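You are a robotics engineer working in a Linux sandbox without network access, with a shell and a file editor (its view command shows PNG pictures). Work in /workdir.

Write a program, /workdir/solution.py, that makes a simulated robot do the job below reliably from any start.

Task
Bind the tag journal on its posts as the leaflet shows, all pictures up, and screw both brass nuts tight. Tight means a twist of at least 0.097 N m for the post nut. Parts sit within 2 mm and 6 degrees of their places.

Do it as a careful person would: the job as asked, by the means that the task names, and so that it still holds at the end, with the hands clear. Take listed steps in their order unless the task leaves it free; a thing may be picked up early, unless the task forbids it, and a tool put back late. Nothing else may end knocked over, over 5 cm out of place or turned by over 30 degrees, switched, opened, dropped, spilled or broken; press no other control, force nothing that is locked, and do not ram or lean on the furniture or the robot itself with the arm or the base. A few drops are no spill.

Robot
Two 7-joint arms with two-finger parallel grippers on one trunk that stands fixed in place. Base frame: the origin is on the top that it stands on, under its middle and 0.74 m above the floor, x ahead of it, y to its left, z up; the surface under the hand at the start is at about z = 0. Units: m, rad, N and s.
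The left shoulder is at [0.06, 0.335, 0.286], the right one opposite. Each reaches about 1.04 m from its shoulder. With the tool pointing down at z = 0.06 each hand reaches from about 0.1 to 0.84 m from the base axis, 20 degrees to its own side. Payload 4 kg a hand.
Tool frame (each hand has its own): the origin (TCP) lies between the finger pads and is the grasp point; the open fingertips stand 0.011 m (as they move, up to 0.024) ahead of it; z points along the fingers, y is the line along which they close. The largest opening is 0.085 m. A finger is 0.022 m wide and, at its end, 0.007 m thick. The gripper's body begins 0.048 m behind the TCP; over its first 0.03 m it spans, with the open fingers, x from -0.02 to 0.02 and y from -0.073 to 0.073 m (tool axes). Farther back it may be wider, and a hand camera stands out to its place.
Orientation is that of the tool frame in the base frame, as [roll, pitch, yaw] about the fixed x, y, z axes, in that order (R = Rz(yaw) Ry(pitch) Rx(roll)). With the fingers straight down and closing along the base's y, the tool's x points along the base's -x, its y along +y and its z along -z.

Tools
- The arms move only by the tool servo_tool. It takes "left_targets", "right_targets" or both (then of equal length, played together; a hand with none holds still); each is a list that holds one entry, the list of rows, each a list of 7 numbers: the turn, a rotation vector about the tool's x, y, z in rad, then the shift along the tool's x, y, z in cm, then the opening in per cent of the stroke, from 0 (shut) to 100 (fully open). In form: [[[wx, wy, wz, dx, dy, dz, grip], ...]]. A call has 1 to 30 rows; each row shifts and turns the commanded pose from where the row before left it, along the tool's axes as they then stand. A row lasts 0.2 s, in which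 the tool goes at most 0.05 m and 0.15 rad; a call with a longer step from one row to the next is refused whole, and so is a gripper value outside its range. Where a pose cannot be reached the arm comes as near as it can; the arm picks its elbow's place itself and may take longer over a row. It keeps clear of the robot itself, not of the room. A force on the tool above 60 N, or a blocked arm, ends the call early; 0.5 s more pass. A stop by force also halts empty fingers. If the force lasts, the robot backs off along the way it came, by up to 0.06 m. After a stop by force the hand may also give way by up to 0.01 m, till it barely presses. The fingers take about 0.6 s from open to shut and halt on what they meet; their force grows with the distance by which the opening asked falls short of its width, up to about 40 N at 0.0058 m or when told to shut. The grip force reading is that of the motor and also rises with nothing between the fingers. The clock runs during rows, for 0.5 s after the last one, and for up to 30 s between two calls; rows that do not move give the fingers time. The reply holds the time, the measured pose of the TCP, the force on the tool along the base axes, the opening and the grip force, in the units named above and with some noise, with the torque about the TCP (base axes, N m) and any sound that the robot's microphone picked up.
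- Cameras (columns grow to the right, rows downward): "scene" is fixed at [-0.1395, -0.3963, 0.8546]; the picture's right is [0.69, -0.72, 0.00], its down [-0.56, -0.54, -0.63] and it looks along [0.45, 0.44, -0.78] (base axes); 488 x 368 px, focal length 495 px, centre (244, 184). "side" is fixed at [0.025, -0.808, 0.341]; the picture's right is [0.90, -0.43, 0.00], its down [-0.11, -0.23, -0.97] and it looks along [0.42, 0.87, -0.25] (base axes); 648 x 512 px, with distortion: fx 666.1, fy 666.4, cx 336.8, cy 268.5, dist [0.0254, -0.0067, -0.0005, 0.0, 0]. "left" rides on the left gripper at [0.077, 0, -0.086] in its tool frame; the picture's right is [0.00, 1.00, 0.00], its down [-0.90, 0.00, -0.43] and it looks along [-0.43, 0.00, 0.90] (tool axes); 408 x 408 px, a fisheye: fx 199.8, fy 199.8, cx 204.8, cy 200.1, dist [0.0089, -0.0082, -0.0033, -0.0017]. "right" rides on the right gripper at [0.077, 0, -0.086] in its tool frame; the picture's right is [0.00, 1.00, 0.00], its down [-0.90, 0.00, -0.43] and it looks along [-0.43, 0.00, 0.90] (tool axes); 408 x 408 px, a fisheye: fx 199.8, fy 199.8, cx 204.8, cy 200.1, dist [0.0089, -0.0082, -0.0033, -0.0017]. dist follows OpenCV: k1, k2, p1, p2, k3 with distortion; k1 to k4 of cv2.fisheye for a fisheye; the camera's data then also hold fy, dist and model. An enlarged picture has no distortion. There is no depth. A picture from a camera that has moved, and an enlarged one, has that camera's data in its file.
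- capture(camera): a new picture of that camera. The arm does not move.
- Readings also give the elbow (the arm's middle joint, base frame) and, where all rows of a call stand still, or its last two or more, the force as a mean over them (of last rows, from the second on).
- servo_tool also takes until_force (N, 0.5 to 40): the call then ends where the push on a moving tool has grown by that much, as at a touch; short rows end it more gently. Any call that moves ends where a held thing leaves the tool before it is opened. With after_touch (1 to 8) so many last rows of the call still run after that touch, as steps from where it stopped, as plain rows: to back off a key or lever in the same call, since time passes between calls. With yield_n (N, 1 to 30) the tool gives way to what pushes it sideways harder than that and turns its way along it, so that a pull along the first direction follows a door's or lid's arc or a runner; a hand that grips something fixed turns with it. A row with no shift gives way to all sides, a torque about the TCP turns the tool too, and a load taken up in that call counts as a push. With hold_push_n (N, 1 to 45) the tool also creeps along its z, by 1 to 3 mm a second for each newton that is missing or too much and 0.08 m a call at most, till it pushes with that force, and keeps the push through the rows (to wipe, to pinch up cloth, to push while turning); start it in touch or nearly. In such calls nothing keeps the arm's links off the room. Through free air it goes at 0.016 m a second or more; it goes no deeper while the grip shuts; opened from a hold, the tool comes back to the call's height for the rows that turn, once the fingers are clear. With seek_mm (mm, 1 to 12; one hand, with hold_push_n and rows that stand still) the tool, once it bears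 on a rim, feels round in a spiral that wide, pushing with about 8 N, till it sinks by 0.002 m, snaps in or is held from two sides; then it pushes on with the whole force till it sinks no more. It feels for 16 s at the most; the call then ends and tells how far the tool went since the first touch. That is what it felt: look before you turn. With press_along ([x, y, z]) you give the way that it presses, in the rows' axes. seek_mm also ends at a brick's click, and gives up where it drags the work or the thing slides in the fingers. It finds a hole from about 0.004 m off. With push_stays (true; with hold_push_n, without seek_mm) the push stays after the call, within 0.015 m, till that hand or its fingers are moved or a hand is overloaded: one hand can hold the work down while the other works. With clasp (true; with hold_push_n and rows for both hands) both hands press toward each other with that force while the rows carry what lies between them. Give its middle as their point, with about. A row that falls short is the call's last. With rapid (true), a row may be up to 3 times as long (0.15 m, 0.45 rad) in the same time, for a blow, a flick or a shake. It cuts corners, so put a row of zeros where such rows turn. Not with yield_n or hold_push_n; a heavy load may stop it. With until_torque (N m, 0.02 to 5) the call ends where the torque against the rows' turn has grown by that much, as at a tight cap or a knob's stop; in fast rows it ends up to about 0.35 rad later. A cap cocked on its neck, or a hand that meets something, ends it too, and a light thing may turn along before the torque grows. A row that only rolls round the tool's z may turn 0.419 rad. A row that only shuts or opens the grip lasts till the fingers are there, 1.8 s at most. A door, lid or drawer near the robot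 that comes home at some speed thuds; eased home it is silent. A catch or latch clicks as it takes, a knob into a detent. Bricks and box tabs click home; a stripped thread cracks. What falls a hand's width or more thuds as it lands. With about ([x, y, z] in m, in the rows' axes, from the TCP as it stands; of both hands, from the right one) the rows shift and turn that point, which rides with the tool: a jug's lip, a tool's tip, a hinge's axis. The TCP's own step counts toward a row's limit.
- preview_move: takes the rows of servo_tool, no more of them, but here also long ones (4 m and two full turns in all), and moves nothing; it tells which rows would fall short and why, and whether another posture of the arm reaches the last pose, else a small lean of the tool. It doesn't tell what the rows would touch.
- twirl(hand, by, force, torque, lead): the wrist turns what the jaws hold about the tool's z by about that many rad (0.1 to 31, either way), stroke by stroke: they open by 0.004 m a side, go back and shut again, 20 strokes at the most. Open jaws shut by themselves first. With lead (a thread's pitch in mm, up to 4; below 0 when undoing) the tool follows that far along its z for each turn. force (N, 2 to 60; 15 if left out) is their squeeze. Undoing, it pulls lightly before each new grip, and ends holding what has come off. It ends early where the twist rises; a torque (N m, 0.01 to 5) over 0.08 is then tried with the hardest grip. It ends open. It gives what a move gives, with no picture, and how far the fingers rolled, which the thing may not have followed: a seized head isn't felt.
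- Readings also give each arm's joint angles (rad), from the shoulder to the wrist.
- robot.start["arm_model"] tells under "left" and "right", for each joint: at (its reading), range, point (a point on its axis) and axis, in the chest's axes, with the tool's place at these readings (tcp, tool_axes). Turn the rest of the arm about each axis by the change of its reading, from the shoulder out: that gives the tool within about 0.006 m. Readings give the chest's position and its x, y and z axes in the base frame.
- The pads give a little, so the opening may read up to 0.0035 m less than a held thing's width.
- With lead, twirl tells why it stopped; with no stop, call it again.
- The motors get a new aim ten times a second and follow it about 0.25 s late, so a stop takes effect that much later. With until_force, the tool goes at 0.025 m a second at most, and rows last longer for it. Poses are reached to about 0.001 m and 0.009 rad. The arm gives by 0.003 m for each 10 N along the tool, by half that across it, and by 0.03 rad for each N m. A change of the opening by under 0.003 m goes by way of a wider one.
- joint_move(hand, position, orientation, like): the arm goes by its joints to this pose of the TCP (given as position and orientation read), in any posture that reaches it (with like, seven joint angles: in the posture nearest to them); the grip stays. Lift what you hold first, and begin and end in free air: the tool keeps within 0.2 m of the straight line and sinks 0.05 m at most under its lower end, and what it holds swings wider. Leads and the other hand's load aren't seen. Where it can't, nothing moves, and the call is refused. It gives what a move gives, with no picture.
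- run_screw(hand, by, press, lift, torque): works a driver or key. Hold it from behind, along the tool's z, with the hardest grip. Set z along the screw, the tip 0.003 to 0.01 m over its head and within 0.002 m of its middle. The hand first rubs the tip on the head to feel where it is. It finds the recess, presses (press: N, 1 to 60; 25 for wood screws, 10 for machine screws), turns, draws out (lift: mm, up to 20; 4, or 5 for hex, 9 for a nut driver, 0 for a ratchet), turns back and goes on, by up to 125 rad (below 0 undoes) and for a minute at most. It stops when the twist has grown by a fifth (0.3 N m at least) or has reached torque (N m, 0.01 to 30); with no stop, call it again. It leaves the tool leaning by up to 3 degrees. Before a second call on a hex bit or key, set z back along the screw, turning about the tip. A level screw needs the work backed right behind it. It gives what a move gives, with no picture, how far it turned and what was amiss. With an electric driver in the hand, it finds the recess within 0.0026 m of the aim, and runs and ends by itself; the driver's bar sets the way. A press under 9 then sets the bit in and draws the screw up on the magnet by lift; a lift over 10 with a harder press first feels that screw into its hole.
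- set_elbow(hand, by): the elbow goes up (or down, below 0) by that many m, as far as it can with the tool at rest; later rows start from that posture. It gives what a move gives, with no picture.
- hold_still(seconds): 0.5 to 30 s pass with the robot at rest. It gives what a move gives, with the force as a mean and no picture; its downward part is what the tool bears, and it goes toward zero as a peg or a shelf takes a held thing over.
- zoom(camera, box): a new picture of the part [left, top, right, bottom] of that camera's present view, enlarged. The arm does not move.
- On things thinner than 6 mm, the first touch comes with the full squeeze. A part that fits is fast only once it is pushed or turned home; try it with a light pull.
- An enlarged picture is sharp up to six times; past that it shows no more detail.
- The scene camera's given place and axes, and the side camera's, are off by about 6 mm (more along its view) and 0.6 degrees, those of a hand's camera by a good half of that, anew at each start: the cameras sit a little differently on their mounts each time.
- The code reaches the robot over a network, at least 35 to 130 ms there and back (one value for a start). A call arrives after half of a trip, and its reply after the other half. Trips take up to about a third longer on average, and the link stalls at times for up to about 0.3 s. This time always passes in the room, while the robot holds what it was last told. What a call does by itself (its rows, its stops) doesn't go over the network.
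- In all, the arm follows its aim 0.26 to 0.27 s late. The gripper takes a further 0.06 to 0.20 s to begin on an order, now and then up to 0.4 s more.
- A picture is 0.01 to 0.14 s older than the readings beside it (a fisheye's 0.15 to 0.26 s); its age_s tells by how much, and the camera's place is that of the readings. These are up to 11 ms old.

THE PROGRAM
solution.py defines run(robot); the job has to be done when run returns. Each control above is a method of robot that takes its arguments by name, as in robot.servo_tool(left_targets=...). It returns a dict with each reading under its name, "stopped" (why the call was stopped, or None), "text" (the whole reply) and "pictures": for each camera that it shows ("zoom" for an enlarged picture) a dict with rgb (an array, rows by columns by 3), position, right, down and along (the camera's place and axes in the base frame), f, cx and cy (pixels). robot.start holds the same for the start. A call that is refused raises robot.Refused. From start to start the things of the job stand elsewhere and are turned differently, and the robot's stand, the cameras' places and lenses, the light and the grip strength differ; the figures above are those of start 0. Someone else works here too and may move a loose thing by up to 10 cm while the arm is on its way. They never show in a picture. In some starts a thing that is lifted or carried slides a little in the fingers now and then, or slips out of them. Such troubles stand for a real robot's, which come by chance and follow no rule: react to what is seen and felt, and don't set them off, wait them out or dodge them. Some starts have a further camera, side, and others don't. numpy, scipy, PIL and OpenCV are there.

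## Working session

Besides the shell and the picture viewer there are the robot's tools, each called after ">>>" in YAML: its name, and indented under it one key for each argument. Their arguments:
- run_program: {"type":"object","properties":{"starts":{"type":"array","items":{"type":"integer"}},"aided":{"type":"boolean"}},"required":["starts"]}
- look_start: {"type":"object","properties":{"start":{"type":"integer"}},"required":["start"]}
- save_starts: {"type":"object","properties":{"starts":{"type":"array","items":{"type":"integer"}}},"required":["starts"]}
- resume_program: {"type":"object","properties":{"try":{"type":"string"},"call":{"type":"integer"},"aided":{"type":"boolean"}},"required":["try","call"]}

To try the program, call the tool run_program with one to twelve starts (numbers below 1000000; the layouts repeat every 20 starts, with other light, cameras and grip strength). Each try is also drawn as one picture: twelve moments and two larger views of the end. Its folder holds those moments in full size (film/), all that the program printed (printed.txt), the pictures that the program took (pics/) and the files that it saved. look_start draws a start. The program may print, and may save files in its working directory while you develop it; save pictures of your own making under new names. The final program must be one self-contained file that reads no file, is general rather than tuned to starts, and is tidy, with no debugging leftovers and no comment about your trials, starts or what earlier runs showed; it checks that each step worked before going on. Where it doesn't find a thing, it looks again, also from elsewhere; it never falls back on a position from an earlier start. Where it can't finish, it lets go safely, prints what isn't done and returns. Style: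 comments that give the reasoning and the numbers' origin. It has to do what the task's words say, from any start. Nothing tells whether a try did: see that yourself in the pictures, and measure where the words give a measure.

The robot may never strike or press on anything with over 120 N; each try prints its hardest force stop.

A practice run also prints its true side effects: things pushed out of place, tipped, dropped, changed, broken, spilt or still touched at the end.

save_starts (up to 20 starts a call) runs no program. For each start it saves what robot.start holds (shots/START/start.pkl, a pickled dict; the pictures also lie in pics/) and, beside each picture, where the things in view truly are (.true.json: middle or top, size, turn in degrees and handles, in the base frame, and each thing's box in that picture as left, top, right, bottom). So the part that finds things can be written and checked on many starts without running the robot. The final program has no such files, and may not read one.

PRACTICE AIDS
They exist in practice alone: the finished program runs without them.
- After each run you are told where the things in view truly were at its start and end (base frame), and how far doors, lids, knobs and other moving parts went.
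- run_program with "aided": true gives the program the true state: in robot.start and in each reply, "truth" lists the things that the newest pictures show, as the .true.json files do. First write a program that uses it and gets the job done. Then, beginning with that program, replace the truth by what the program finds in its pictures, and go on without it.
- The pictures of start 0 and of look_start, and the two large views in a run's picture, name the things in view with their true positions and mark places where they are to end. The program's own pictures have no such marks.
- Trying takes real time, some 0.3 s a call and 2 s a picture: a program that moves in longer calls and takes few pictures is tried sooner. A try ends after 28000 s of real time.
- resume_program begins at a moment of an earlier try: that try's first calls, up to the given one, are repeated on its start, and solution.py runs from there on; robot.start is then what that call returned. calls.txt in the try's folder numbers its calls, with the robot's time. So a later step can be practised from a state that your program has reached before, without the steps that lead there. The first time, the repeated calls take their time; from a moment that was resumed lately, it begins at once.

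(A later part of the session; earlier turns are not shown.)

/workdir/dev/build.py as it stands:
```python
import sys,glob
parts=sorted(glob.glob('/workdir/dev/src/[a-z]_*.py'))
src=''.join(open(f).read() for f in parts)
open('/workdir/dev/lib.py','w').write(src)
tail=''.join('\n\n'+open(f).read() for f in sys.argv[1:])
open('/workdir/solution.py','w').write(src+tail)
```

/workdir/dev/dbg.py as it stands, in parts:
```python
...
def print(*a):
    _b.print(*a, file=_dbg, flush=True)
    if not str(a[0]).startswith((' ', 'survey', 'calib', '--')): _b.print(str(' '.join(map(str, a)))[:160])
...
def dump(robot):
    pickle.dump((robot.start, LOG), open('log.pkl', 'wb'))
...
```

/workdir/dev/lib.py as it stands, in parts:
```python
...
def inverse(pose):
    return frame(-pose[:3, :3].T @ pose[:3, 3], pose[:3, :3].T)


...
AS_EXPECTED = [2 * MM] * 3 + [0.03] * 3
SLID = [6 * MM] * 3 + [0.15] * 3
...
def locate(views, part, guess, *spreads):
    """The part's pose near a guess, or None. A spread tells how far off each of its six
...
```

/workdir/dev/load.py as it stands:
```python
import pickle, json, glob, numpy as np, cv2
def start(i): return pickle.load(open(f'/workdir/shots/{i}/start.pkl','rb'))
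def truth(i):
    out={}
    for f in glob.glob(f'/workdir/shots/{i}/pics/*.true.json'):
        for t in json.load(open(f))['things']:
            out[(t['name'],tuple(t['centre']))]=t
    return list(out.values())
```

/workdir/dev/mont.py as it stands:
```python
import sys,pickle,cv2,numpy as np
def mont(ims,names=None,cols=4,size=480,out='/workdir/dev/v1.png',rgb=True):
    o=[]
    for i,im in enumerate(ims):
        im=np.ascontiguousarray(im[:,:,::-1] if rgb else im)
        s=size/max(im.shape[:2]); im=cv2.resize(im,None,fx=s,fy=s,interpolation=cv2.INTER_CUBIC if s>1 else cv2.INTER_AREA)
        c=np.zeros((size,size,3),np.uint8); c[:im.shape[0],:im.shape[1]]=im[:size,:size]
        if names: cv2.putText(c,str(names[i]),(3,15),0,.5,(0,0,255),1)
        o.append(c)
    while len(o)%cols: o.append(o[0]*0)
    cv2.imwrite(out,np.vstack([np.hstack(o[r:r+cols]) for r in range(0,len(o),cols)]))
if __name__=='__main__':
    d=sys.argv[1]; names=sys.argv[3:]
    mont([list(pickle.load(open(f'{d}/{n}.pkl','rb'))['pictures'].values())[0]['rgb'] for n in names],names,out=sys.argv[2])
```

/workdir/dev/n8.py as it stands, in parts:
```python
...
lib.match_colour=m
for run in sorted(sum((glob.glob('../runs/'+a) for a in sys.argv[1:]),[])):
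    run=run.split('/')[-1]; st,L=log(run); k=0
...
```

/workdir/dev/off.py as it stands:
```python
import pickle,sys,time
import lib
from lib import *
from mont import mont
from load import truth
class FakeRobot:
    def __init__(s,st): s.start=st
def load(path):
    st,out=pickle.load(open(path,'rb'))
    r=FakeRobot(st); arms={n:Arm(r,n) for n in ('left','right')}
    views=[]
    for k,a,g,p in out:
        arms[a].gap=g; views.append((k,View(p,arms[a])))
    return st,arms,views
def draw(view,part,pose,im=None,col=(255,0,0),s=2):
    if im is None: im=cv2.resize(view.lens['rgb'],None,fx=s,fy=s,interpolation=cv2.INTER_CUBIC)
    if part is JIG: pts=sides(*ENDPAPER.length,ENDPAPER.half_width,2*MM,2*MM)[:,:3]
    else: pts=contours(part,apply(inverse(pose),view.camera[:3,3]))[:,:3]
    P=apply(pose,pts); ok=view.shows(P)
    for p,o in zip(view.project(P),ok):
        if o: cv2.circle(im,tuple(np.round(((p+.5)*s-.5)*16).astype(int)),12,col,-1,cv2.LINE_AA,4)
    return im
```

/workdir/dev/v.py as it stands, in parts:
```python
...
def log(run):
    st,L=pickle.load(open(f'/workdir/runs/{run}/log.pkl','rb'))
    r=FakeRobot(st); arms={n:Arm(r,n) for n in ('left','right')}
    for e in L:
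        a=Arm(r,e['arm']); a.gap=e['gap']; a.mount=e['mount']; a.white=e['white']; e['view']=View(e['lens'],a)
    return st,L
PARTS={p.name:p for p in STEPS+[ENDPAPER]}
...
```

```bash
cd /workdir/runs && sed -n 1,120p 030_start28/debug.txt | cut -c1-230
```

```text
calibrate right 7 0.91 [-3.2, -2.4, -6.2, 0.3, 8.0, 5.9] [295.3, -50.6, 28.8] rpy [0.0, 0.0, 90.0]
    left [] stop=None at [358.2, 47.3, 129.6] aim-err [2.2, 0.3, 0.6] goal [355.9, 47.0, 129.0] F [ 0.19 -0.13  0.33] gap 0.0851
calibrate left 7 0.98 [-5.2, -6.2, -0.8, -1.4, 5.3, 2.5] [295.0, -51.7, 28.1] rpy [0.0, 0.0, 90.1]
survey () leaflet [494.4, 50.2, -0.0] rpy [-0.0, 0.0, 1.4]
-- pink page block False 132.4
  fit#24+1 right pink p q=0.99 [266.0, 224.7, 19.7] rpy [-0.0, 0.0, -89.4] | d [1.5, -1.9, 0.7] rpy [-0.0, 0.0, 0.6]
  fit#25+2 right pink p q=0.98 [266.0, 224.8, 19.8] rpy [0.2, 0.1, -89.4] | d [-0.0, 0.0, 0.1] rpy [0.2, 0.1, 0.0]
    right [('until_force', 3)] stop=None at [265.6, 219.6, 30.9] aim-err [-0.3, -0.1, 0.3] goal [266.0, 219.7, 30.6] F [-0.5  0.3  0. ] gap 0.0661
    gap asked 0.0000 got 0.0539 F [0.1  0.15 0.13] at [265.9, 219.5, 33.6] aim-err [-0.0, -0.2, 0.1]
    picked t=159.3 grip force 31.6
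  jig#27 score 0.66 d [-3.7, -0.8, 0.0] rpy [0.0, -0.0, 0.4]
  fit#27+1 right pink p q=0.95 [295.9, 41.4, 84.0] rpy [-0.0, -0.3, -89.9] | d [-0.1, 0.3, -0.2] rpy [-0.1, -0.2, -0.1]
    right [('until_force', 3)] stop=8 (right hand): TOUCH at [295.1, 37.0, 85.1] aim-err [0.3, 0.7, 0.0] goal [294.8, 36.3, 45.7] F [ 0.5  0.  -0.2] gap 0.0539
    wiggle [0.0, -1.8, 0.0] -> [294.8, 37.2, 83.1] F [-0.6 -0.3  0.1]
    right [('until_force', 3)] stop=5 (right hand): TOUCH at [294.4, 36.5, 77.4] aim-err [-0.4, 0.2, 0.0] goal [294.8, 36.3, 45.7] F [-0.5 -1.   0.1] gap 0.0539
    wiggle [1.9, -0.7, 0.0] -> [294.6, 36.2, 74.9] F [-1.  -0.3  0.2]
    right [('until_force', 3)] stop=15 (right hand): TOUCH at [295.1, 36.7, 50.1] aim-err [0.3, 0.4, 0.0] goal [294.8, 36.3, 45.7] F [0.8 0.4 0.5] gap 0.0539
    gap asked 0.0639 got 0.0638 F [-0.08  0.13  0.1 ] at [295.0, 36.7, 50.1] aim-err [0.2, 0.4, 0.0]
  fit#28+1 right pink p q=0.94 [295.6, 41.7, 33.1] rpy [0.0, 0.0, -90.0] | d [-0.2, 0.3, 0.2] rpy [0.0, 0.0, -0.1]
  fit#29+1 right pink p q=0.94 [295.7, 41.6, 33.0] rpy [0.0, 0.0, -90.1] | d [-0.2, 0.4, 0.2] rpy [0.0, 0.0, -0.1]
-- spacer strip False 190.9
  fit#30+1 right spacer q=0.71 [271.8, -168.3, 22.4] rpy [-2.7, -0.0, 89.5] | d [-2.5, -1.5, 3.4] rpy [-2.7, -0.0, -0.5]
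  fit#31+2 right spacer q=0.65 [271.0, -167.8, 20.1] rpy [-0.7, -0.0, 90.1] | d [0.5, 0.9, -2.2] rpy [2.0, -0.0, 0.6]
  fit#33+2 right spacer q=0.64 [271.0, -167.8, 20.1] rpy [-0.7, -0.0, 90.1] | d [0.5, 0.9, -2.2] rpy [2.0, -0.0, 0.6]
    right [('until_force', 3)] stop=None at [271.0, -168.1, 38.1] aim-err [0.2, -0.3, -0.6] goal [270.8, -167.8, 38.8] F [ 0.2  1.2 -0.9] gap 0.0256
    gap asked 0.0000 got 0.014 F [ 0.16 -0.18  0.01] at [270.9, -168.2, 39.2] aim-err [0.1, -0.4, -0.0]
    picked t=212.5 grip force 31.9
  jig#35 score 0.87 d [-0.5, 3.1, 0.0] rpy [-0.0, -0.0, 0.2]
  fit#35+1 right spacer q=0.66 [299.0, 42.8, 88.1] rpy [-4.5, 0.1, 90.5] | d [1.0, -3.3, 6.1] rpy [-4.6, 0.1, 0.5]
  fit#36+1 right spacer q=0.66 [299.0, 42.8, 88.2] rpy [-4.5, 0.1, 90.5] | d [1.0, -3.3, 6.1] rpy [-4.6, 0.1, 0.5]
    right [('until_force', 3)] stop=3 (right hand): TOUCH at [293.2, 41.1, 93.6] aim-err [-0.0, 0.4, 0.0] goal [293.3, 40.7, 48.1] F [-0.4  1.   0.7] gap 0.014
    right [] stop=None at [293.3, 40.0, 93.7] aim-err [0.1, -0.7, 1.8] goal [293.3, 40.7, 91.9] F [ 1.8 -0.3  2.6] gap 0.014
    wiggle [0.0, 1.8, 0.0] -> [293.3, 40.0, 93.7] F [ 1.8 -0.3  2.6]
    right [('until_force', 3)] stop=2 (right hand): TOUCH at [293.3, 39.6, 93.7] aim-err [0.1, -1.1, 0.0] goal [293.3, 40.7, 48.1] F [-1.3 -0.6  1.5] gap 0.014
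    right [] stop=None at [293.4, 41.0, 93.8] aim-err [0.2, 0.3, 1.8] goal [293.3, 40.7, 92.0] F [-1.2 -0.4  2.4] gap 0.014
    wiggle [-1.9, 0.7, 0.0] -> [293.4, 41.0, 93.8] F [-1.2 -0.4  2.4]
    right [('until_force', 3)] stop=2 (right hand): TOUCH at [293.0, 41.1, 93.8] aim-err [-0.2, 0.4, 0.0] goal [293.3, 40.7, 48.1] F [-1.4 -0.5  0.2] gap 0.014
    right [] stop=None at [294.4, 40.2, 93.7] aim-err [1.2, -0.5, 1.6] goal [293.3, 40.7, 92.1] F [-1.1 -0.8  6.7] gap 0.014
    wiggle [-1.6, -1.7, 0.0] -> [294.4, 40.2, 93.7] F [-1.1 -0.8  6.7]
    right [('until_force', 3)] stop=2 (right hand): TOUCH at [294.0, 40.0, 93.5] aim-err [0.8, -0.7, 0.0] goal [293.3, 40.7, 48.1] F [ 0.  -0.1  1.5] gap 0.014
    right [] stop=None at [294.0, 40.3, 93.3] aim-err [0.8, -0.4, 1.5] goal [293.3, 40.7, 91.8] F [-0.4  1.8  3. ] gap 0.014
    wiggle [1.1, -2.3, 0.0] -> [294.0, 40.3, 93.3] F [-0.4  1.8  3. ]
    right [('until_force', 3)] stop=2 (right hand): TOUCH at [293.9, 39.8, 93.4] aim-err [0.7, -0.9, 0.0] goal [293.3, 40.7, 48.1] F [-1.  -0.8  1.3] gap 0.014
    right [] stop=None at [293.3, 40.8, 93.3] aim-err [0.1, 0.1, 1.6] goal [293.3, 40.7, 91.7] F [-1.  -0.1  4.4] gap 0.014
    wiggle [2.8, 0.2, 0.0] -> [293.3, 40.8, 93.3] F [-1.  -0.1  4.4]
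    right [('until_force', 3)] stop=2 (right hand): TOUCH at [293.3, 40.5, 93.4] aim-err [0.1, -0.2, 0.0] goal [293.3, 40.7, 48.1] F [ 0.1 -0.5  2.2] gap 0.014
    right [] stop=None at [293.9, 39.2, 93.5] aim-err [0.7, -1.5, 1.8] goal [293.3, 40.7, 91.7] F [-0.1 -2.5  7.2] gap 0.014
    wiggle [0.9, 2.9, 0.0] -> [293.9, 39.2, 93.5] F [-0.1 -2.5  7.2]
  fit#37+1 right spacer q=0.77 [295.3, 40.9, 81.4] rpy [-0.0, 0.2, 90.0] | d [-0.3, 0.9, -0.8] rpy [0.1, 0.1, -0.2]
    right [('until_force', 3)] stop=4 (right hand): TOUCH at [294.8, 41.4, 93.5] aim-err [0.3, 0.5, 0.0] goal [294.5, 40.9, 48.9] F [-1.1 -0.2  0. ] gap 0.014
    right [] stop=None at [295.0, 40.8, 93.5] aim-err [0.5, -0.1, 1.7] goal [294.5, 40.9, 91.8] F [-0.6 -0.4  5.4] gap 0.014
    wiggle [0.0, 1.8, 0.0] -> [295.0, 40.8, 93.5] F [-0.6 -0.4  5.4]
    right [('until_force', 3)] stop=2 (right hand): TOUCH at [295.0, 40.4, 93.1] aim-err [0.5, -0.5, 0.0] goal [294.5, 40.9, 48.9] F [ 0.2 -0.5  1.3] gap 0.014
    wiggle [-1.9, 0.7, 0.0] -> [295.3, 40.7, 93.0] F [1.3 0.8 1.6]
    right [('until_force', 3)] stop=2 (right hand): TOUCH at [294.7, 40.4, 93.0] aim-err [0.2, -0.5, 0.0] goal [294.5, 40.9, 48.9] F [-1.1 -0.3  1.7] gap 0.014
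    right [] stop=None at [295.8, 41.9, 92.7] aim-err [1.3, 1.0, 1.4] goal [294.5, 40.9, 91.3] F [1.8 0.4 4.5] gap 0.014
    wiggle [-1.6, -1.7, 0.0] -> [295.8, 41.9, 92.7] F [1.8 0.4 4.5]
    right [('until_force', 3)] stop=3 (right hand): TOUCH at [295.2, 40.7, 92.4] aim-err [0.7, -0.2, 0.0] goal [294.5, 40.9, 48.9] F [-0.8  0.4  2. ] gap 0.014
    right [] stop=None at [295.4, 42.4, 92.3] aim-err [0.9, 1.5, 1.6] goal [294.5, 40.9, 90.7] F [-0.1  0.6  3. ] gap 0.014
    wiggle [1.1, -2.3, 0.0] -> [295.4, 42.4, 92.3] F [-0.1  0.6  3. ]
    right [('until_force', 3)] stop=2 (right hand): TOUCH at [295.2, 41.4, 92.1] aim-err [0.7, 0.5, 0.0] goal [294.5, 40.9, 48.9] F [-0.1 -0.5  0.4] gap 0.014
    wiggle [2.8, 0.2, 0.0] -> [295.4, 40.8, 91.1] F [0.6 0.6 0.7]
    right [('until_force', 3)] stop=6 (right hand): TOUCH at [296.7, 41.5, 83.2] aim-err [2.2, 0.6, 0.0] goal [294.5, 40.9, 48.9] F [ 2.8 -0.6  2.2] gap 0.014
    wiggle [0.9, 2.9, 0.0] -> [295.1, 40.1, 80.5] F [ 1.2 -0.2  0.1]
Trouble (step 3, the spacer strip): the spacer strip did not go on the posts
    right [('until_force', 3)] stop=9 (right hand): TOUCH at [270.9, -168.3, 39.9] aim-err [0.2, -0.5, 0.0] goal [270.8, -167.8, 19.3] F [-0.7  0.3  1. ] gap 0.014
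    gap asked 0.0240 got 0.0242 F [ 0.03 -0.16  0.02] at [271.1, -168.3, 39.9] aim-err [0.4, -0.5, 0.0]
survey (1,) leaflet [494.4, 50.2, -0.0] rpy [-0.0, 0.0, 1.4]
-- spacer strip True 338.0
  fit#48 spacer strip NO COLOUR at [295.7, 41.6, 35.8] rpy [0.0, 0.0, -90.1]
  fit#49+1 right pink p q=1.00 [292.9, 40.9, 32.8] rpy [0.0, -0.0, -89.8] | d [0.7, -2.7, -0.0] rpy [0.0, -0.0, 0.3]
  fit#50+1 right spacer q=0.73 [271.6, -168.7, 22.4] rpy [-2.6, -0.0, 89.4] | d [-1.6, -1.7, 3.4] rpy [-2.6, -0.0, -0.6]
  fit#51+2 right spacer q=0.67 [270.7, -168.2, 20.0] rpy [-0.4, -0.1, 90.0] | d [0.5, 1.0, -2.4] rpy [2.2, -0.0, 0.6]
  fit#53+2 right spacer q=0.67 [270.7, -168.2, 19.9] rpy [-0.4, -0.1, 90.0] | d [0.5, 1.0, -2.4] rpy [2.3, -0.0, 0.6]
    right [('until_force', 3)] stop=None at [270.7, -167.8, 38.5] aim-err [0.1, 0.4, -0.0] goal [270.6, -168.2, 38.6] F [-0.5 -0.4 -0.2] gap 0.0258
    gap asked 0.0000 got 0.014 F [-0.03 -0.02 -0.01] at [270.9, -167.7, 38.7] aim-err [0.4, 0.5, -0.4]
    picked t=381.8 grip force 32.2
  jig#55 score 0.86 d [0.1, 4.0, 0.0] rpy [0.0, -0.0, 0.4]
  fit#55+1 right spacer q=0.65 [297.3, 41.5, 89.6] rpy [-5.3, 0.1, 90.4] | d [1.0, -4.1, 6.5] rpy [-4.9, 0.2, 0.5]
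  fit#56+1 right spacer q=0.66 [297.3, 41.5, 89.6] rpy [-5.3, 0.1, 90.4] | d [1.0, -4.2, 6.6] rpy [-4.9, 0.2, 0.5]
    right [('until_force', 3)] stop=4 (right hand): TOUCH at [290.3, 40.4, 94.0] aim-err [0.5, 0.5, 0.0] goal [289.8, 39.9, 47.7] F [-0.1 -0.2  2. ] gap 0.014
    right [] stop=None at [290.5, 39.9, 93.7] aim-err [0.7, 0.0, 1.4] goal [289.8, 39.9, 92.3] F [ 1. -1.  5.] gap 0.014
    wiggle [-0.0, 1.8, 0.0] -> [290.5, 39.9, 93.7] F [ 1. -1.  5.]
    right [('until_force', 3)] stop=2 (right hand): TOUCH at [290.4, 39.7, 93.9] aim-err [0.6, -0.2, 0.0] goal [289.8, 39.9, 47.7] F [-0.6 -1.2  2.4] gap 0.014
    right [] stop=None at [290.1, 40.6, 93.9] aim-err [0.3, 0.7, 1.7] goal [289.8, 39.9, 92.2] F [-1.2 -0.6  5.1] gap 0.014
    wiggle [-1.9, 0.7, 0.0] -> [290.1, 40.6, 93.9] F [-1.2 -0.6  5.1]
    right [('until_force', 3)] stop=2 (right hand): TOUCH at [289.4, 40.2, 93.9] aim-err [-0.4, 0.3, 0.0] goal [289.8, 39.9, 47.7] F [-0.6 -0.6  1.4] gap 0.014
    right [] stop=None at [291.4, 40.1, 93.9] aim-err [1.6, 0.2, 1.7] goal [289.8, 39.9, 92.2] F [0.5 0.  3. ] gap 0.014
    wiggle [-1.5, -1.7, 0.0] -> [291.4, 40.1, 93.9] F [0.5 0.  3. ]
    right [('until_force', 3)] stop=2 (right hand): TOUCH at [291.1, 39.8, 94.0] aim-err [1.3, -0.1, 0.0] goal [289.8, 39.9, 47.7] F [-1.2 -0.7  0.9] gap 0.014
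    right [] stop=None at [291.9, 39.5, 93.6] aim-err [2.1, -0.4, 1.3] goal [289.8, 39.9, 92.3] F [-0.6 -1.   4.2] gap 0.014
    wiggle [1.1, -2.3, 0.0] -> [291.9, 39.5, 93.6] F [-0.6 -1.   4.2]
    right [('until_force', 3)] stop=2 (right hand): TOUCH at [291.9, 39.2, 93.7] aim-err [2.1, -0.7, 0.0] goal [289.8, 39.9, 47.7] F [-1.3 -0.5  2.1] gap 0.014
    right [] stop=None at [290.6, 40.2, 94.0] aim-err [0.8, 0.3, 2.0] goal [289.8, 39.9, 92.0] F [-0.6  0.1  6.4] gap 0.014
    wiggle [2.8, 0.3, 0.0] -> [290.6, 40.2, 94.0] F [-0.6  0.1  6.4]
    right [('until_force', 3)] stop=3 (right hand): TOUCH at [290.7, 39.6, 93.8] aim-err [0.9, -0.3, 0.0] goal [289.8, 39.9, 47.7] F [-1.   0.   0.3] gap 0.014
    right [] stop=None at [290.6, 39.7, 93.7] aim-err [0.8, -0.2, 1.6] goal [289.8, 39.9, 92.1] F [ 0.  -0.7  3.5] gap 0.014
    wiggle [0.8, 2.9, 0.0] -> [290.6, 39.7, 93.7] F [ 0.  -0.7  3.5]
  fit#57+1 right spacer q=0.72 [293.4, 41.4, 81.6] rpy [0.1, 0.2, 89.5] | d [-0.2, 0.4, -0.5] rpy [0.1, 0.1, -0.6]
    right [('until_force', 3)] stop=3 (right hand): TOUCH at [290.7, 41.0, 93.7] aim-err [0.3, 0.7, 0.0] goal [290.4, 40.3, 48.2] F [-0.5 -0.8  0.6] gap 0.014
    right [] stop=None at [291.0, 39.2, 93.6] aim-err [0.6, -1.1, 1.6] goal [290.4, 40.3, 92.0] F [ 0.8 -1.2  2.2] gap 0.014
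    wiggle [-0.0, 1.8, 0.0] -> [291.0, 39.2, 93.6] F [ 0.8 -1.2  2.2]
    right [('until_force', 3)] stop=2 (right hand): TOUCH at [291.1, 39.1, 93.7] aim-err [0.7, -1.2, 0.0] goal [290.4, 40.3, 48.2] F [ 0.7 -0.4  0.7] gap 0.014
    right [] stop=None at [290.4, 40.7, 93.7] aim-err [0.0, 0.4, 1.7] goal [290.4, 40.3, 92.0] F [-0.4 -0.1  2.4] gap 0.014
    wiggle [-1.9, 0.7, 0.0] -> [290.4, 40.7, 93.7] F [-0.4 -0.1  2.4]
    right [('until_force', 3)] stop=2 (right hand): TOUCH at [290.0, 40.5, 93.6] aim-err [-0.4, 0.2, 0.0] goal [290.4, 40.3, 48.2] F [-0.4 -0.6  1.6] gap 0.014
    right [] stop=None at [291.2, 39.9, 93.5] aim-err [0.8, -0.4, 1.6] goal [290.4, 40.3, 91.9] F [-2.2 -0.8  6.2] gap 0.014
    wiggle [-1.5, -1.7, 0.0] -> [291.2, 39.9, 93.5] F [-2.2 -0.8  6.2]
    right [('until_force', 3)] stop=3 (right hand): TOUCH at [291.4, 39.8, 93.4] aim-err [1.0, -0.5, 0.0] goal [290.4, 40.3, 48.2] F [-0.3 -0.3  1. ] gap 0.014
    right [] stop=None at [291.1, 39.8, 93.1] aim-err [0.7, -0.5, 1.4] goal [290.4, 40.3, 91.7] F [-0.2  0.3  4.9] gap 0.014
    wiggle [1.1, -2.3, 0.0] -> [291.1, 39.8, 93.1] F [-0.2  0.3  4.9]
    right [('until_force', 3)] stop=3 (right hand): TOUCH at [291.2, 39.4, 93.2] aim-err [0.8, -0.9, 0.0] goal [290.4, 40.3, 48.2] F [ 0.2 -0.1  2. ] gap 0.014
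    right [] stop=None at [289.8, 40.2, 93.0] aim-err [-0.6, -0.1, 1.5] goal [290.4, 40.3, 91.5] F [-1.9 -0.5  5.9] gap 0.014
    wiggle [2.8, 0.3, 0.0] -> [289.8, 40.2, 93.0] F [-1.9 -0.5  5.9]
    right [('until_force', 3)] stop=2 (right hand): TOUCH at [289.9, 39.9, 92.9] aim-err [-0.5, -0.4, 0.0] goal [290.4, 40.3, 48.2] F [-0.1 -1.   1.3] gap 0.014
    right [] stop=None at [290.8, 38.8, 92.6] aim-err [0.4, -1.5, 1.4] goal [290.4, 40.3, 91.2] F [-0.5 -1.   3.3] gap 0.014
    wiggle [0.8, 2.9, 0.0] -> [290.8, 38.8, 92.6] F [-0.5 -1.   3.3]
Trouble (step 3, the spacer strip): the spacer strip did not go on the posts
    right [('until_force', 3)] stop=10 (right hand): TOUCH at [271.3, -168.7, 39.4] aim-err [0.6, -0.5, -0.0] goal [270.6, -168.2, 19.1] F [0.1 0.2 0. ] gap 0.014
    gap asked 0.0240 got 0.0242 F [-0.18  0.16 -0.04] at [272.1, -168.1, 39.3] aim-err [1.4, 0.1, -0.1]
```

```bash
cd /workdir/dev && cat v.py && python3 v.py 030_start28 35 37 31 32 55 57 && ls -la v1.png
```

```text
import sys
from off import *
def log(run):
    st,L=pickle.load(open(f'/workdir/runs/{run}/log.pkl','rb'))
    r=FakeRobot(st); arms={n:Arm(r,n) for n in ('left','right')}
    for e in L:
        a=Arm(r,e['arm']); a.gap=e['gap']; a.mount=e['mount']; a.white=e['white']; e['view']=View(e['lens'],a)
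    return st,L
PARTS={p.name:p for p in STEPS+[ENDPAPER]}
def nut_overlay(v,pose):
    im=cv2.resize(v.lens['rgb'],None,fx=2,fy=2,interpolation=cv2.INTER_CUBIC)
    for p in v.project(apply(pose,NUT_RINGS[::4])): cv2.circle(im,tuple(np.round(((p+.5)*2-.5)*16).astype(int)),24,(0,255,255),-1,cv2.LINE_AA,4)
    return im
if __name__=='__main__':
    st,L=log(sys.argv[1]); ims=[]
    for k in map(int,sys.argv[2:]):
        e=L[k]; v=e['view']
        im=draw(v,PARTS[e['part']],e['pose'],s=2) if e['kind']=='locate' else nut_overlay(v,e['pose']) if e['kind']=='nut' else v.lens['rgb']
        s=520/max(im.shape[:2]); ims.append(cv2.resize(im,None,fx=s,fy=s,interpolation=cv2.INTER_AREA))
    W=3 if len(ims)>4 else 2
    rows=[]
    for i in range(0,len(ims),W):
        row=np.zeros((max(m.shape[0] for m in ims[i:i+W]),520*W,3),np.uint8)
        for j,m in enumerate(ims[i:i+W]): row[:m.shape[0],520*j:520*j+m.shape[1]]=m
        rows.append(row)
    cv2.imwrite('v1.png',np.vstack(rows)[...,::-1])
-rw-r--r-- 1 agent agent 1799105 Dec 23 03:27 v1.png
```

View /workdir/dev/v1.png

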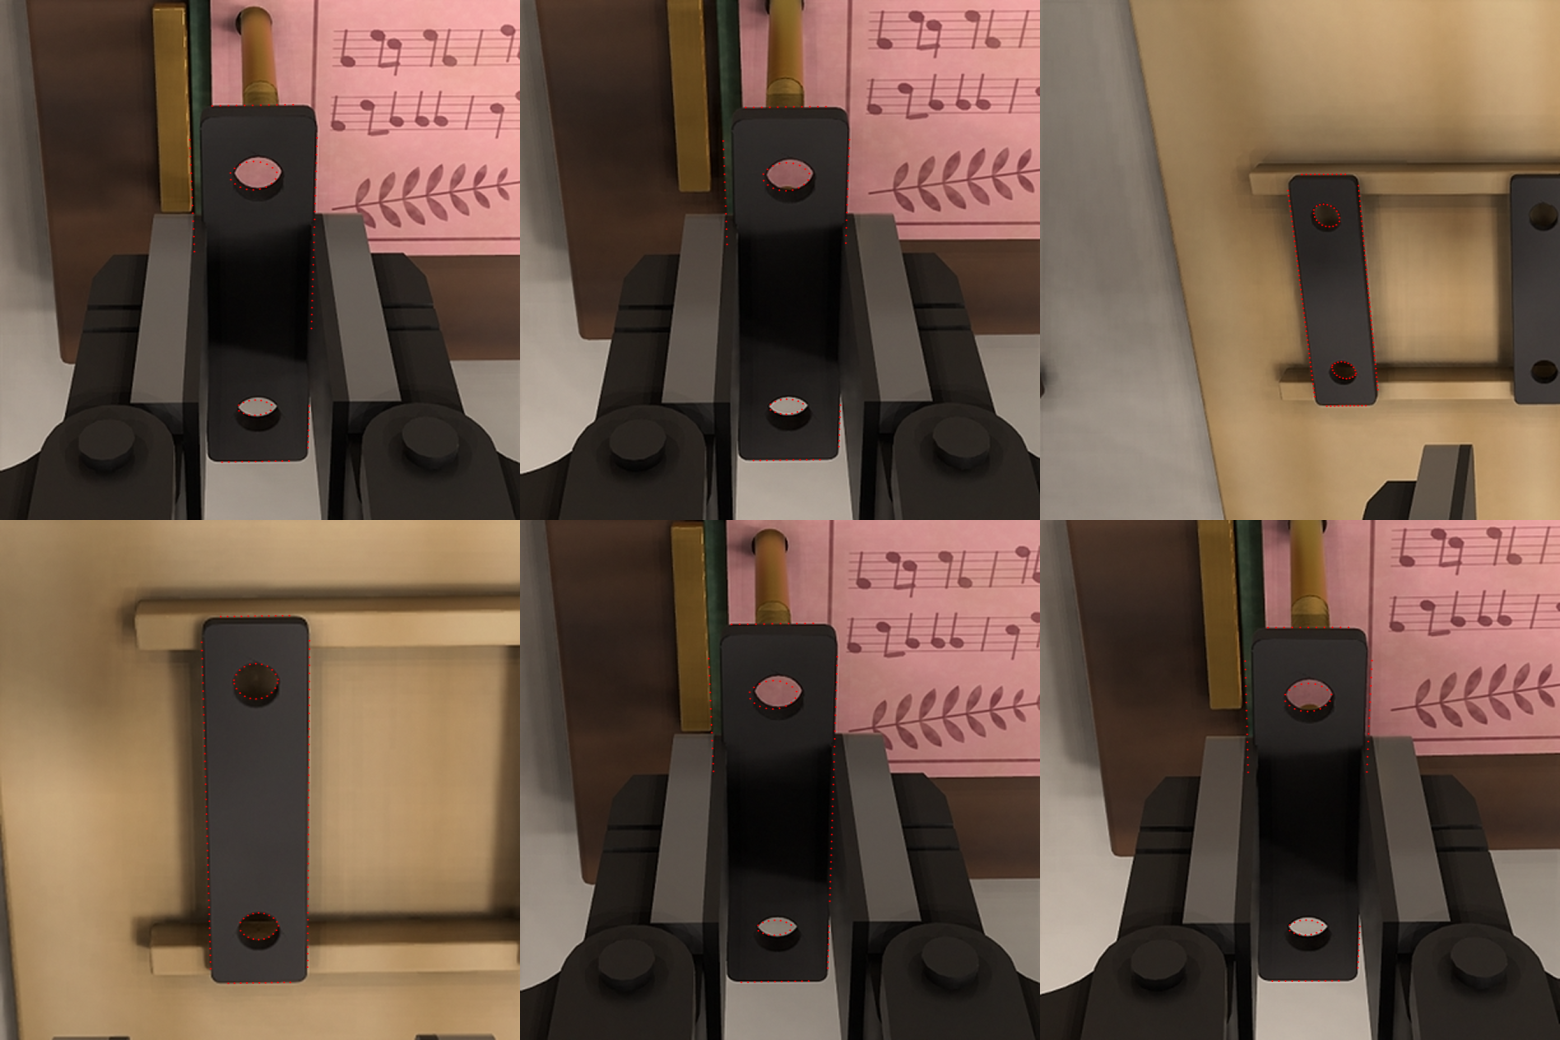

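```bash
cd /workdir/dev && cat off.py | head -60 && cat > w1.py <<'E'
import sys
from v import *
st,L=log(sys.argv[1]); ims=[]
for k in map(int,sys.argv[2:]):
    e=L[k]; v=e['view']
    im=draw(v,PARTS[e['part']],e['pose'],s=4)
    h,w=im.shape[:2]; ims.append(im[int(.15*h):int(.95*h),int(.3*w):int(.7*w)])
H=max(m.shape[0] for m in ims)
cv2.imwrite('v1.png',np.hstack([np.pad(m,((0,H-m.shape[0]),(0,0),(0,0))) for m in ims])[...,::-1]**1)
im=cv2.imread('v1.png'); cv2.imwrite('v1.png',(255*(im/255.)**0.6).astype(np.uint8)); print(im.shape)
E
python3 w1.py 030_start28 35 37 55
```

```text
import pickle,sys,time
import lib
from lib import *
from mont import mont
from load import truth
class FakeRobot:
    def __init__(s,st): s.start=st
def load(path):
    st,out=pickle.load(open(path,'rb'))
    r=FakeRobot(st); arms={n:Arm(r,n) for n in ('left','right')}
    views=[]
    for k,a,g,p in out:
        arms[a].gap=g; views.append((k,View(p,arms[a])))
    return st,arms,views
def draw(view,part,pose,im=None,col=(255,0,0),s=2):
    if im is None: im=cv2.resize(view.lens['rgb'],None,fx=s,fy=s,interpolation=cv2.INTER_CUBIC)
    if part is JIG: pts=sides(*ENDPAPER.length,ENDPAPER.half_width,2*MM,2*MM)[:,:3]
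    else: pts=contours(part,apply(inverse(pose),view.camera[:3,3]))[:,:3]
    P=apply(pose,pts); ok=view.shows(P)
    for p,o in zip(view.project(P),ok):
        if o: cv2.circle(im,tuple(np.round(((p+.5)*s-.5)*16).astype(int)),12,col,-1,cv2.LINE_AA,4)
    return im
(1306, 1959, 3)
```

View /workdir/dev/v1.png

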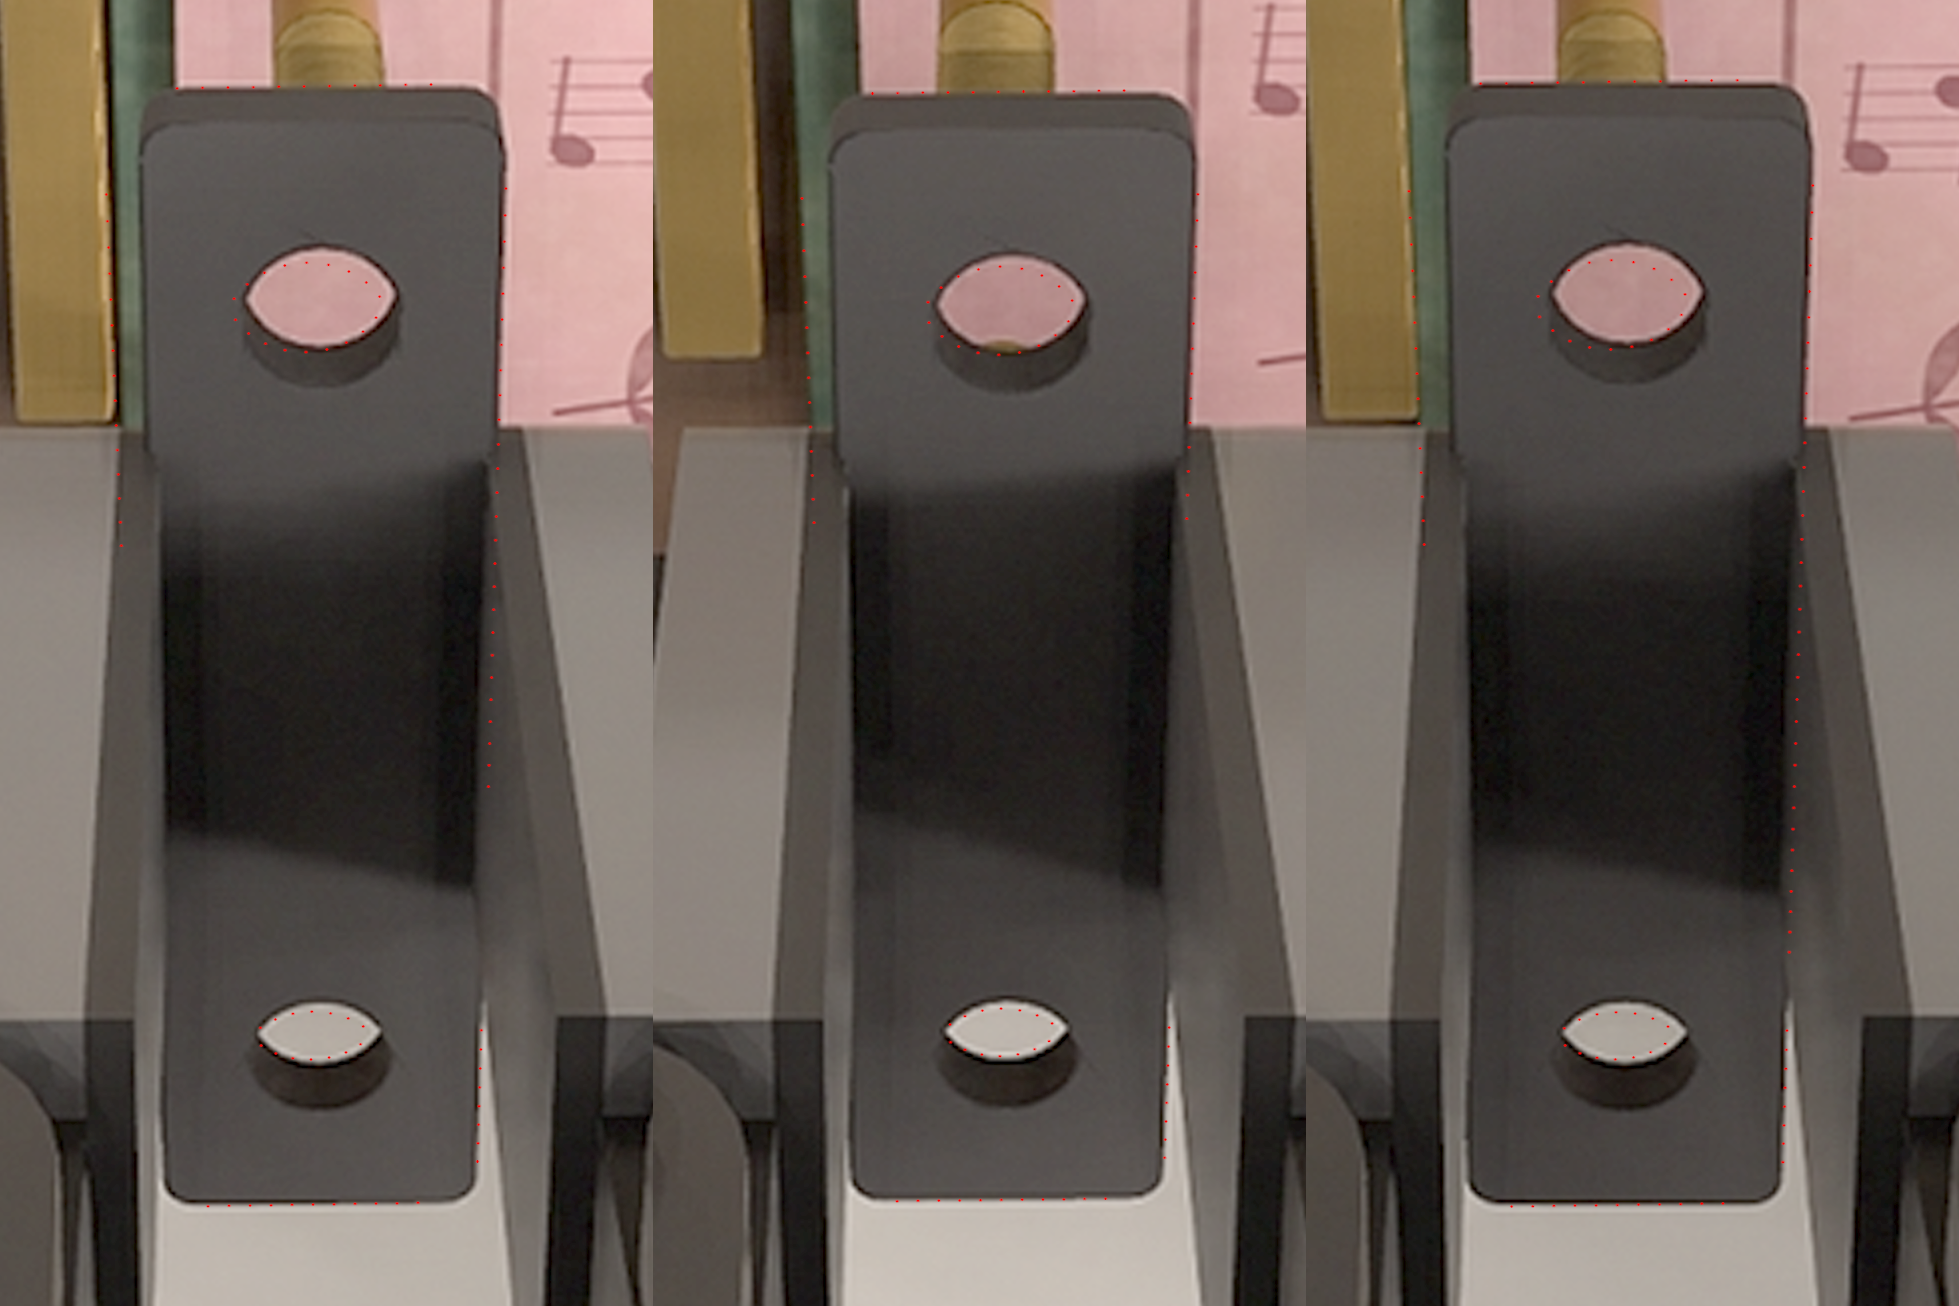

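```bash
cd /workdir/dev && ls -d ../runs/*/log.pkl | tr '\n' ' ' | sed 's#../runs/##g; s#/log.pkl##g' && cat > w2.py <<'E'
import sys,glob,pickle
from v import *
# collect first-round in-hand views
out=[]
for p in sorted(glob.glob('/workdir/runs/0[123]*/log.pkl')):
    run=p.split('/')[-2]
    try: st,L=log(run)
    except Exception as ex: print(run,'ERR',ex); continue
    last=None
    for k,e in enumerate(L):
        if e['kind']=='locate' and e['guess'][2,3]>0.075:
            if last is not None and last[0]==k-1 and last[1]==e['part']:
                last=(k,e['part']); continue
            last=(k,e['part'])
            out.append((run,k,e['part'],e['view'],e['guess']))
for o in out: o[3].arm.robot=None; o[3].arm.lens=None
pickle.dump(out,open('inhand.pkl','wb')); print(len(out), sum(PARTS[o[2]].is_strip for o in out))
E
python3 w2.py
```

```text
013_start0 018_start5 019_start0 019_start3 020_start1 020_start19 020_start3 021_start10 021_start12 021_start14 021_start15 021_start4 021_start8 022_start1 027_start10 027_start14 027_start15 027_start4 027_start5 027_start8 028_start14 028_start15 028_start4 028_start8 029_start24 029_start28 029_start34 029_start44 029_start54 029_start8 030_start0 030_start15 030_start19 030_start22 030_start24 030_start28 030_start31 030_start34 022_start1 ERR 'left'
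123 64
```

```bash
cd /workdir/dev && python3 build.py dbg.py && cat > w3.py <<'E'
import sys,pickle
from v import *
import lib
D=pickle.load(open('inhand.pkl','rb'))
def r1(v,k=1e3): return np.round(np.asarray(v)*k,1).tolist()
def ds(g,p):
    d=inverse(g)@p; return f"{r1(d[:3,3])} {r1(Rotation.from_matrix(d[:3,:3]).as_rotvec(),57.3)}"
Q=[]
_f=lib.fit_edges
def fe(*a,**k):
    p,q=_f(*a,**k); Q.append(round(q,2)); return p,q
lib.fit_edges=fe
for run,k,name,v,g in D:
    part=PARTS[name]
    if sys.argv[1]=='s' and not part.is_strip: continue
    if sys.argv[1]=='p' and part.is_strip: continue
    Q.clear(); p=locate([v],part,g,AS_EXPECTED,SLID)
    print(run[:3],run[9:],k,name[:4],Q,p is not None and ds(g,p))
E
time python3 w3.py s
```

```text
013 0 14 spac [np.float64(0.98)] [-0.0, -0.8, 1.0] [-0.6, 0.0, 0.4]
019 3 16 spac [np.float64(0.87)] [0.9, 0.1, -1.4] [1.8, -0.1, -1.8]
019 3 24 spac [np.float64(0.83)] [0.9, -1.7, 3.4] [-3.1, -0.0, -1.3]
020 1 33 spac [np.float64(0.82)] [0.8, -0.1, 1.0] [-0.7, 3.3, -0.1]
020 1 44 spac [np.float64(0.96)] [0.0, 0.5, -1.0] [-0.1, 0.1, 0.1]
020 1 55 spac [np.float64(0.93)] [0.6, 0.1, 0.8] [0.2, 0.0, -0.3]
020 1 66 spac [np.float64(0.89)] [0.6, -0.5, 0.8] [0.4, 0.0, -0.1]
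020 1 90 leat [np.float64(0.98)] [0.5, 0.4, 0.2] [1.6, 7.5, -0.2]
020 19 31 spac [np.float64(0.98)] [0.2, 0.5, 0.2] [-0.2, 2.3, 0.1]
020 19 42 spac [np.float64(0.97)] [0.3, -0.8, 1.7] [-0.9, 0.0, 0.2]
020 19 66 spac [np.float64(0.99)] [0.1, 1.3, -0.9] [0.5, -0.2, -0.0]
020 19 89 spac [np.float64(0.99)] [0.2, -0.4, 0.3] [0.7, -2.6, -0.2]
020 19 100 leat [np.float64(0.99)] [-0.1, 0.3, -1.2] [0.6, -3.8, -0.1]
020 3 38 spac [np.float64(0.97)] [-0.0, -0.7, 1.3] [-0.5, 0.0, 0.0]
020 3 49 spac [np.float64(0.99)] [0.3, -0.8, 0.4] [-0.1, -0.1, 0.3]
020 3 60 spac [np.float64(0.99)] [0.1, -0.4, -0.1] [0.0, -2.0, -0.1]
020 3 100 spac [np.float64(0.99)] [0.1, 0.1, 0.6] [-0.2, 3.8, -0.1]
020 3 113 leat [np.float64(1.0)] [0.1, 0.1, -0.3] [-0.0, -2.5, -0.1]
030 0 33 spac [np.float64(0.76)] [0.4, -3.5, 6.1] [-5.5, 0.1, 0.5]
030 0 46 spac [np.float64(1.0)] [-0.0, 0.8, -0.8] [0.9, -0.0, 0.1]
030 0 60 spac [np.float64(0.88)] [0.2, -1.7, 3.4] [-2.3, -0.0, 0.3]
030 0 89 spac [np.float64(0.75)] [0.2, -3.2, 4.5] [-3.9, 0.1, -0.3]
030 0 104 leat [np.float64(0.99)] [-0.2, -0.4, 0.4] [2.6, -0.0, 0.1]
030 15 35 spac [np.float64(0.68), np.float64(0.67)] [0.6, -5.4, 7.9] [-6.0, 0.1, 0.4]
030 15 49 spac [np.float64(0.88)] [0.2, -1.8, 3.2] [-2.5, 0.1, 0.1]
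030 15 63 spac [np.float64(0.76)] [-0.3, -3.0, 4.6] [-4.0, 0.0, 0.9]
030 15 76 spac [np.float64(0.99)] [-0.6, -0.8, -0.5] [0.1, -0.0, -0.2]
030 15 90 leat [np.float64(0.97)] [-0.2, -0.3, -1.1] [2.6, -0.0, -0.1]
030 19 32 spac [np.float64(0.95)] [0.1, -0.4, 1.2] [-0.4, -0.0, -0.2]
030 19 46 spac [np.float64(0.97)] [0.3, -0.7, 0.2] [-0.3, -0.1, 0.0]
030 19 73 spac [np.float64(0.99)] [0.2, 1.6, -1.7] [1.2, -0.1, -0.1]
030 19 87 spac [np.float64(0.93)] [0.6, 1.1, 1.0] [-0.1, 0.1, -0.1]
030 19 102 leat [np.float64(0.99)] [0.4, 0.3, -0.2] [-0.0, 3.5, 0.1]
030 22 33 spac [np.float64(0.74)] [0.3, -2.4, 3.2] [-2.7, 0.0, 0.2]
030 22 49 spac [np.float64(1.0)] [0.2, 0.5, -0.7] [-0.1, -0.1, -0.2]
030 22 61 spac [np.float64(0.92)] [0.2, -1.6, 2.1] [-1.7, 0.0, 0.3]
030 22 75 spac [np.float64(0.92)] [-0.2, -1.5, 2.1] [-1.5, -0.0, 0.1]
030 22 89 leat [np.float64(0.99)] [-0.2, -0.9, 0.9] [1.8, -0.0, -0.0]
030 24 35 spac [np.float64(0.71)] [0.8, -3.1, 9.2] [-6.5, 0.1, 0.5]
030 24 55 spac [np.float64(0.99)] [0.1, 0.8, -0.0] [-0.4, 0.0, 0.2]
030 24 69 spac [np.float64(1.0)] [-0.0, 0.7, -1.1] [0.2, -0.1, -0.2]
030 24 84 spac [np.float64(1.0)] [-0.3, 0.5, -1.2] [0.7, -0.1, -0.2]
030 24 98 spac [np.float64(1.0)] [-0.3, 1.3, -1.0] [1.3, -0.0, -0.2]
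030 24 112 leat [np.float64(1.0)] [0.2, -0.7, -0.7] [2.4, -0.2, 0.3]
030 28 35 spac [np.float64(0.66), np.float64(0.66)] [1.0, -3.3, 6.1] [-4.6, 0.1, 0.5]
030 28 55 spac [np.float64(0.65), np.float64(0.66)] [1.0, -4.1, 6.5] [-4.9, 0.2, 0.5]
030 28 75 spac [np.float64(0.66), np.float64(0.64)] [0.9, -3.6, 8.6] [-5.3, 0.1, 0.5]
030 28 96 spac [np.float64(0.58), np.float64(0.58)] [1.1, -5.7, 9.1] [-7.0, 0.1, 0.6]
030 28 113 spac [np.float64(0.98)] [-0.0, 0.2, 0.6] [-0.4, -0.1, -0.1]
030 28 126 spac [np.float64(0.62), np.float64(0.62)] [0.9, -4.7, 8.9] [-5.8, 0.1, 0.6]
030 28 147 spac [np.float64(0.64), np.float64(0.62)] [0.8, -5.5, 8.1] [-3.9, -0.1, 0.2]
030 28 163 spac [np.float64(0.55), np.float64(0.55)] [0.4, -3.7, 4.8] [-4.2, -0.0, 0.1]
030 28 184 spac [np.float64(0.58), np.float64(0.57)] [1.1, -3.8, 6.2] [-4.7, 0.1, 0.6]
030 28 201 leat [np.float64(0.99)] [-0.3, 1.3, -1.4] [0.1, -6.5, -0.3]
030 31 43 spac [np.float64(0.97)] [-1.0, -0.1, -0.3] [-0.1, -0.1, 0.1]
030 31 55 spac [np.float64(0.85)] [-0.6, -2.8, 3.9] [-3.7, -0.0, 0.9]
030 31 85 spac [np.float64(0.96)] [-1.1, -0.0, 1.4] [-1.1, -0.0, 0.2]
030 31 100 spac [np.float64(0.67), np.float64(0.67)] [-0.6, -5.5, 7.5] [-5.9, 0.1, 1.1]
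030 31 116 leat [np.float64(0.99)] [-1.1, 0.9, -0.7] [-0.7, -0.0, 0.4]
030 34 32 spac [np.float64(0.95)] [-0.6, -0.5, 0.8] [-1.5, -0.0, 0.1]
030 34 46 spac [np.float64(0.94)] [-0.4, 1.2, -1.4] [1.6, -0.1, 0.1]
030 34 63 spac [np.float64(0.92)] [-0.5, 0.4, -0.2] [0.3, -0.0, -0.0]
030 34 77 spac [np.float64(0.78)] [-0.4, -4.0, 4.4] [-3.5, 0.0, 0.8]
030 34 107 leat [np.float64(0.99)] [-0.2, 0.4, -0.7] [0.3, -0.0, 0.1]
real	0m12.166s
user	0m11.147s
sys	0m1.215s
```

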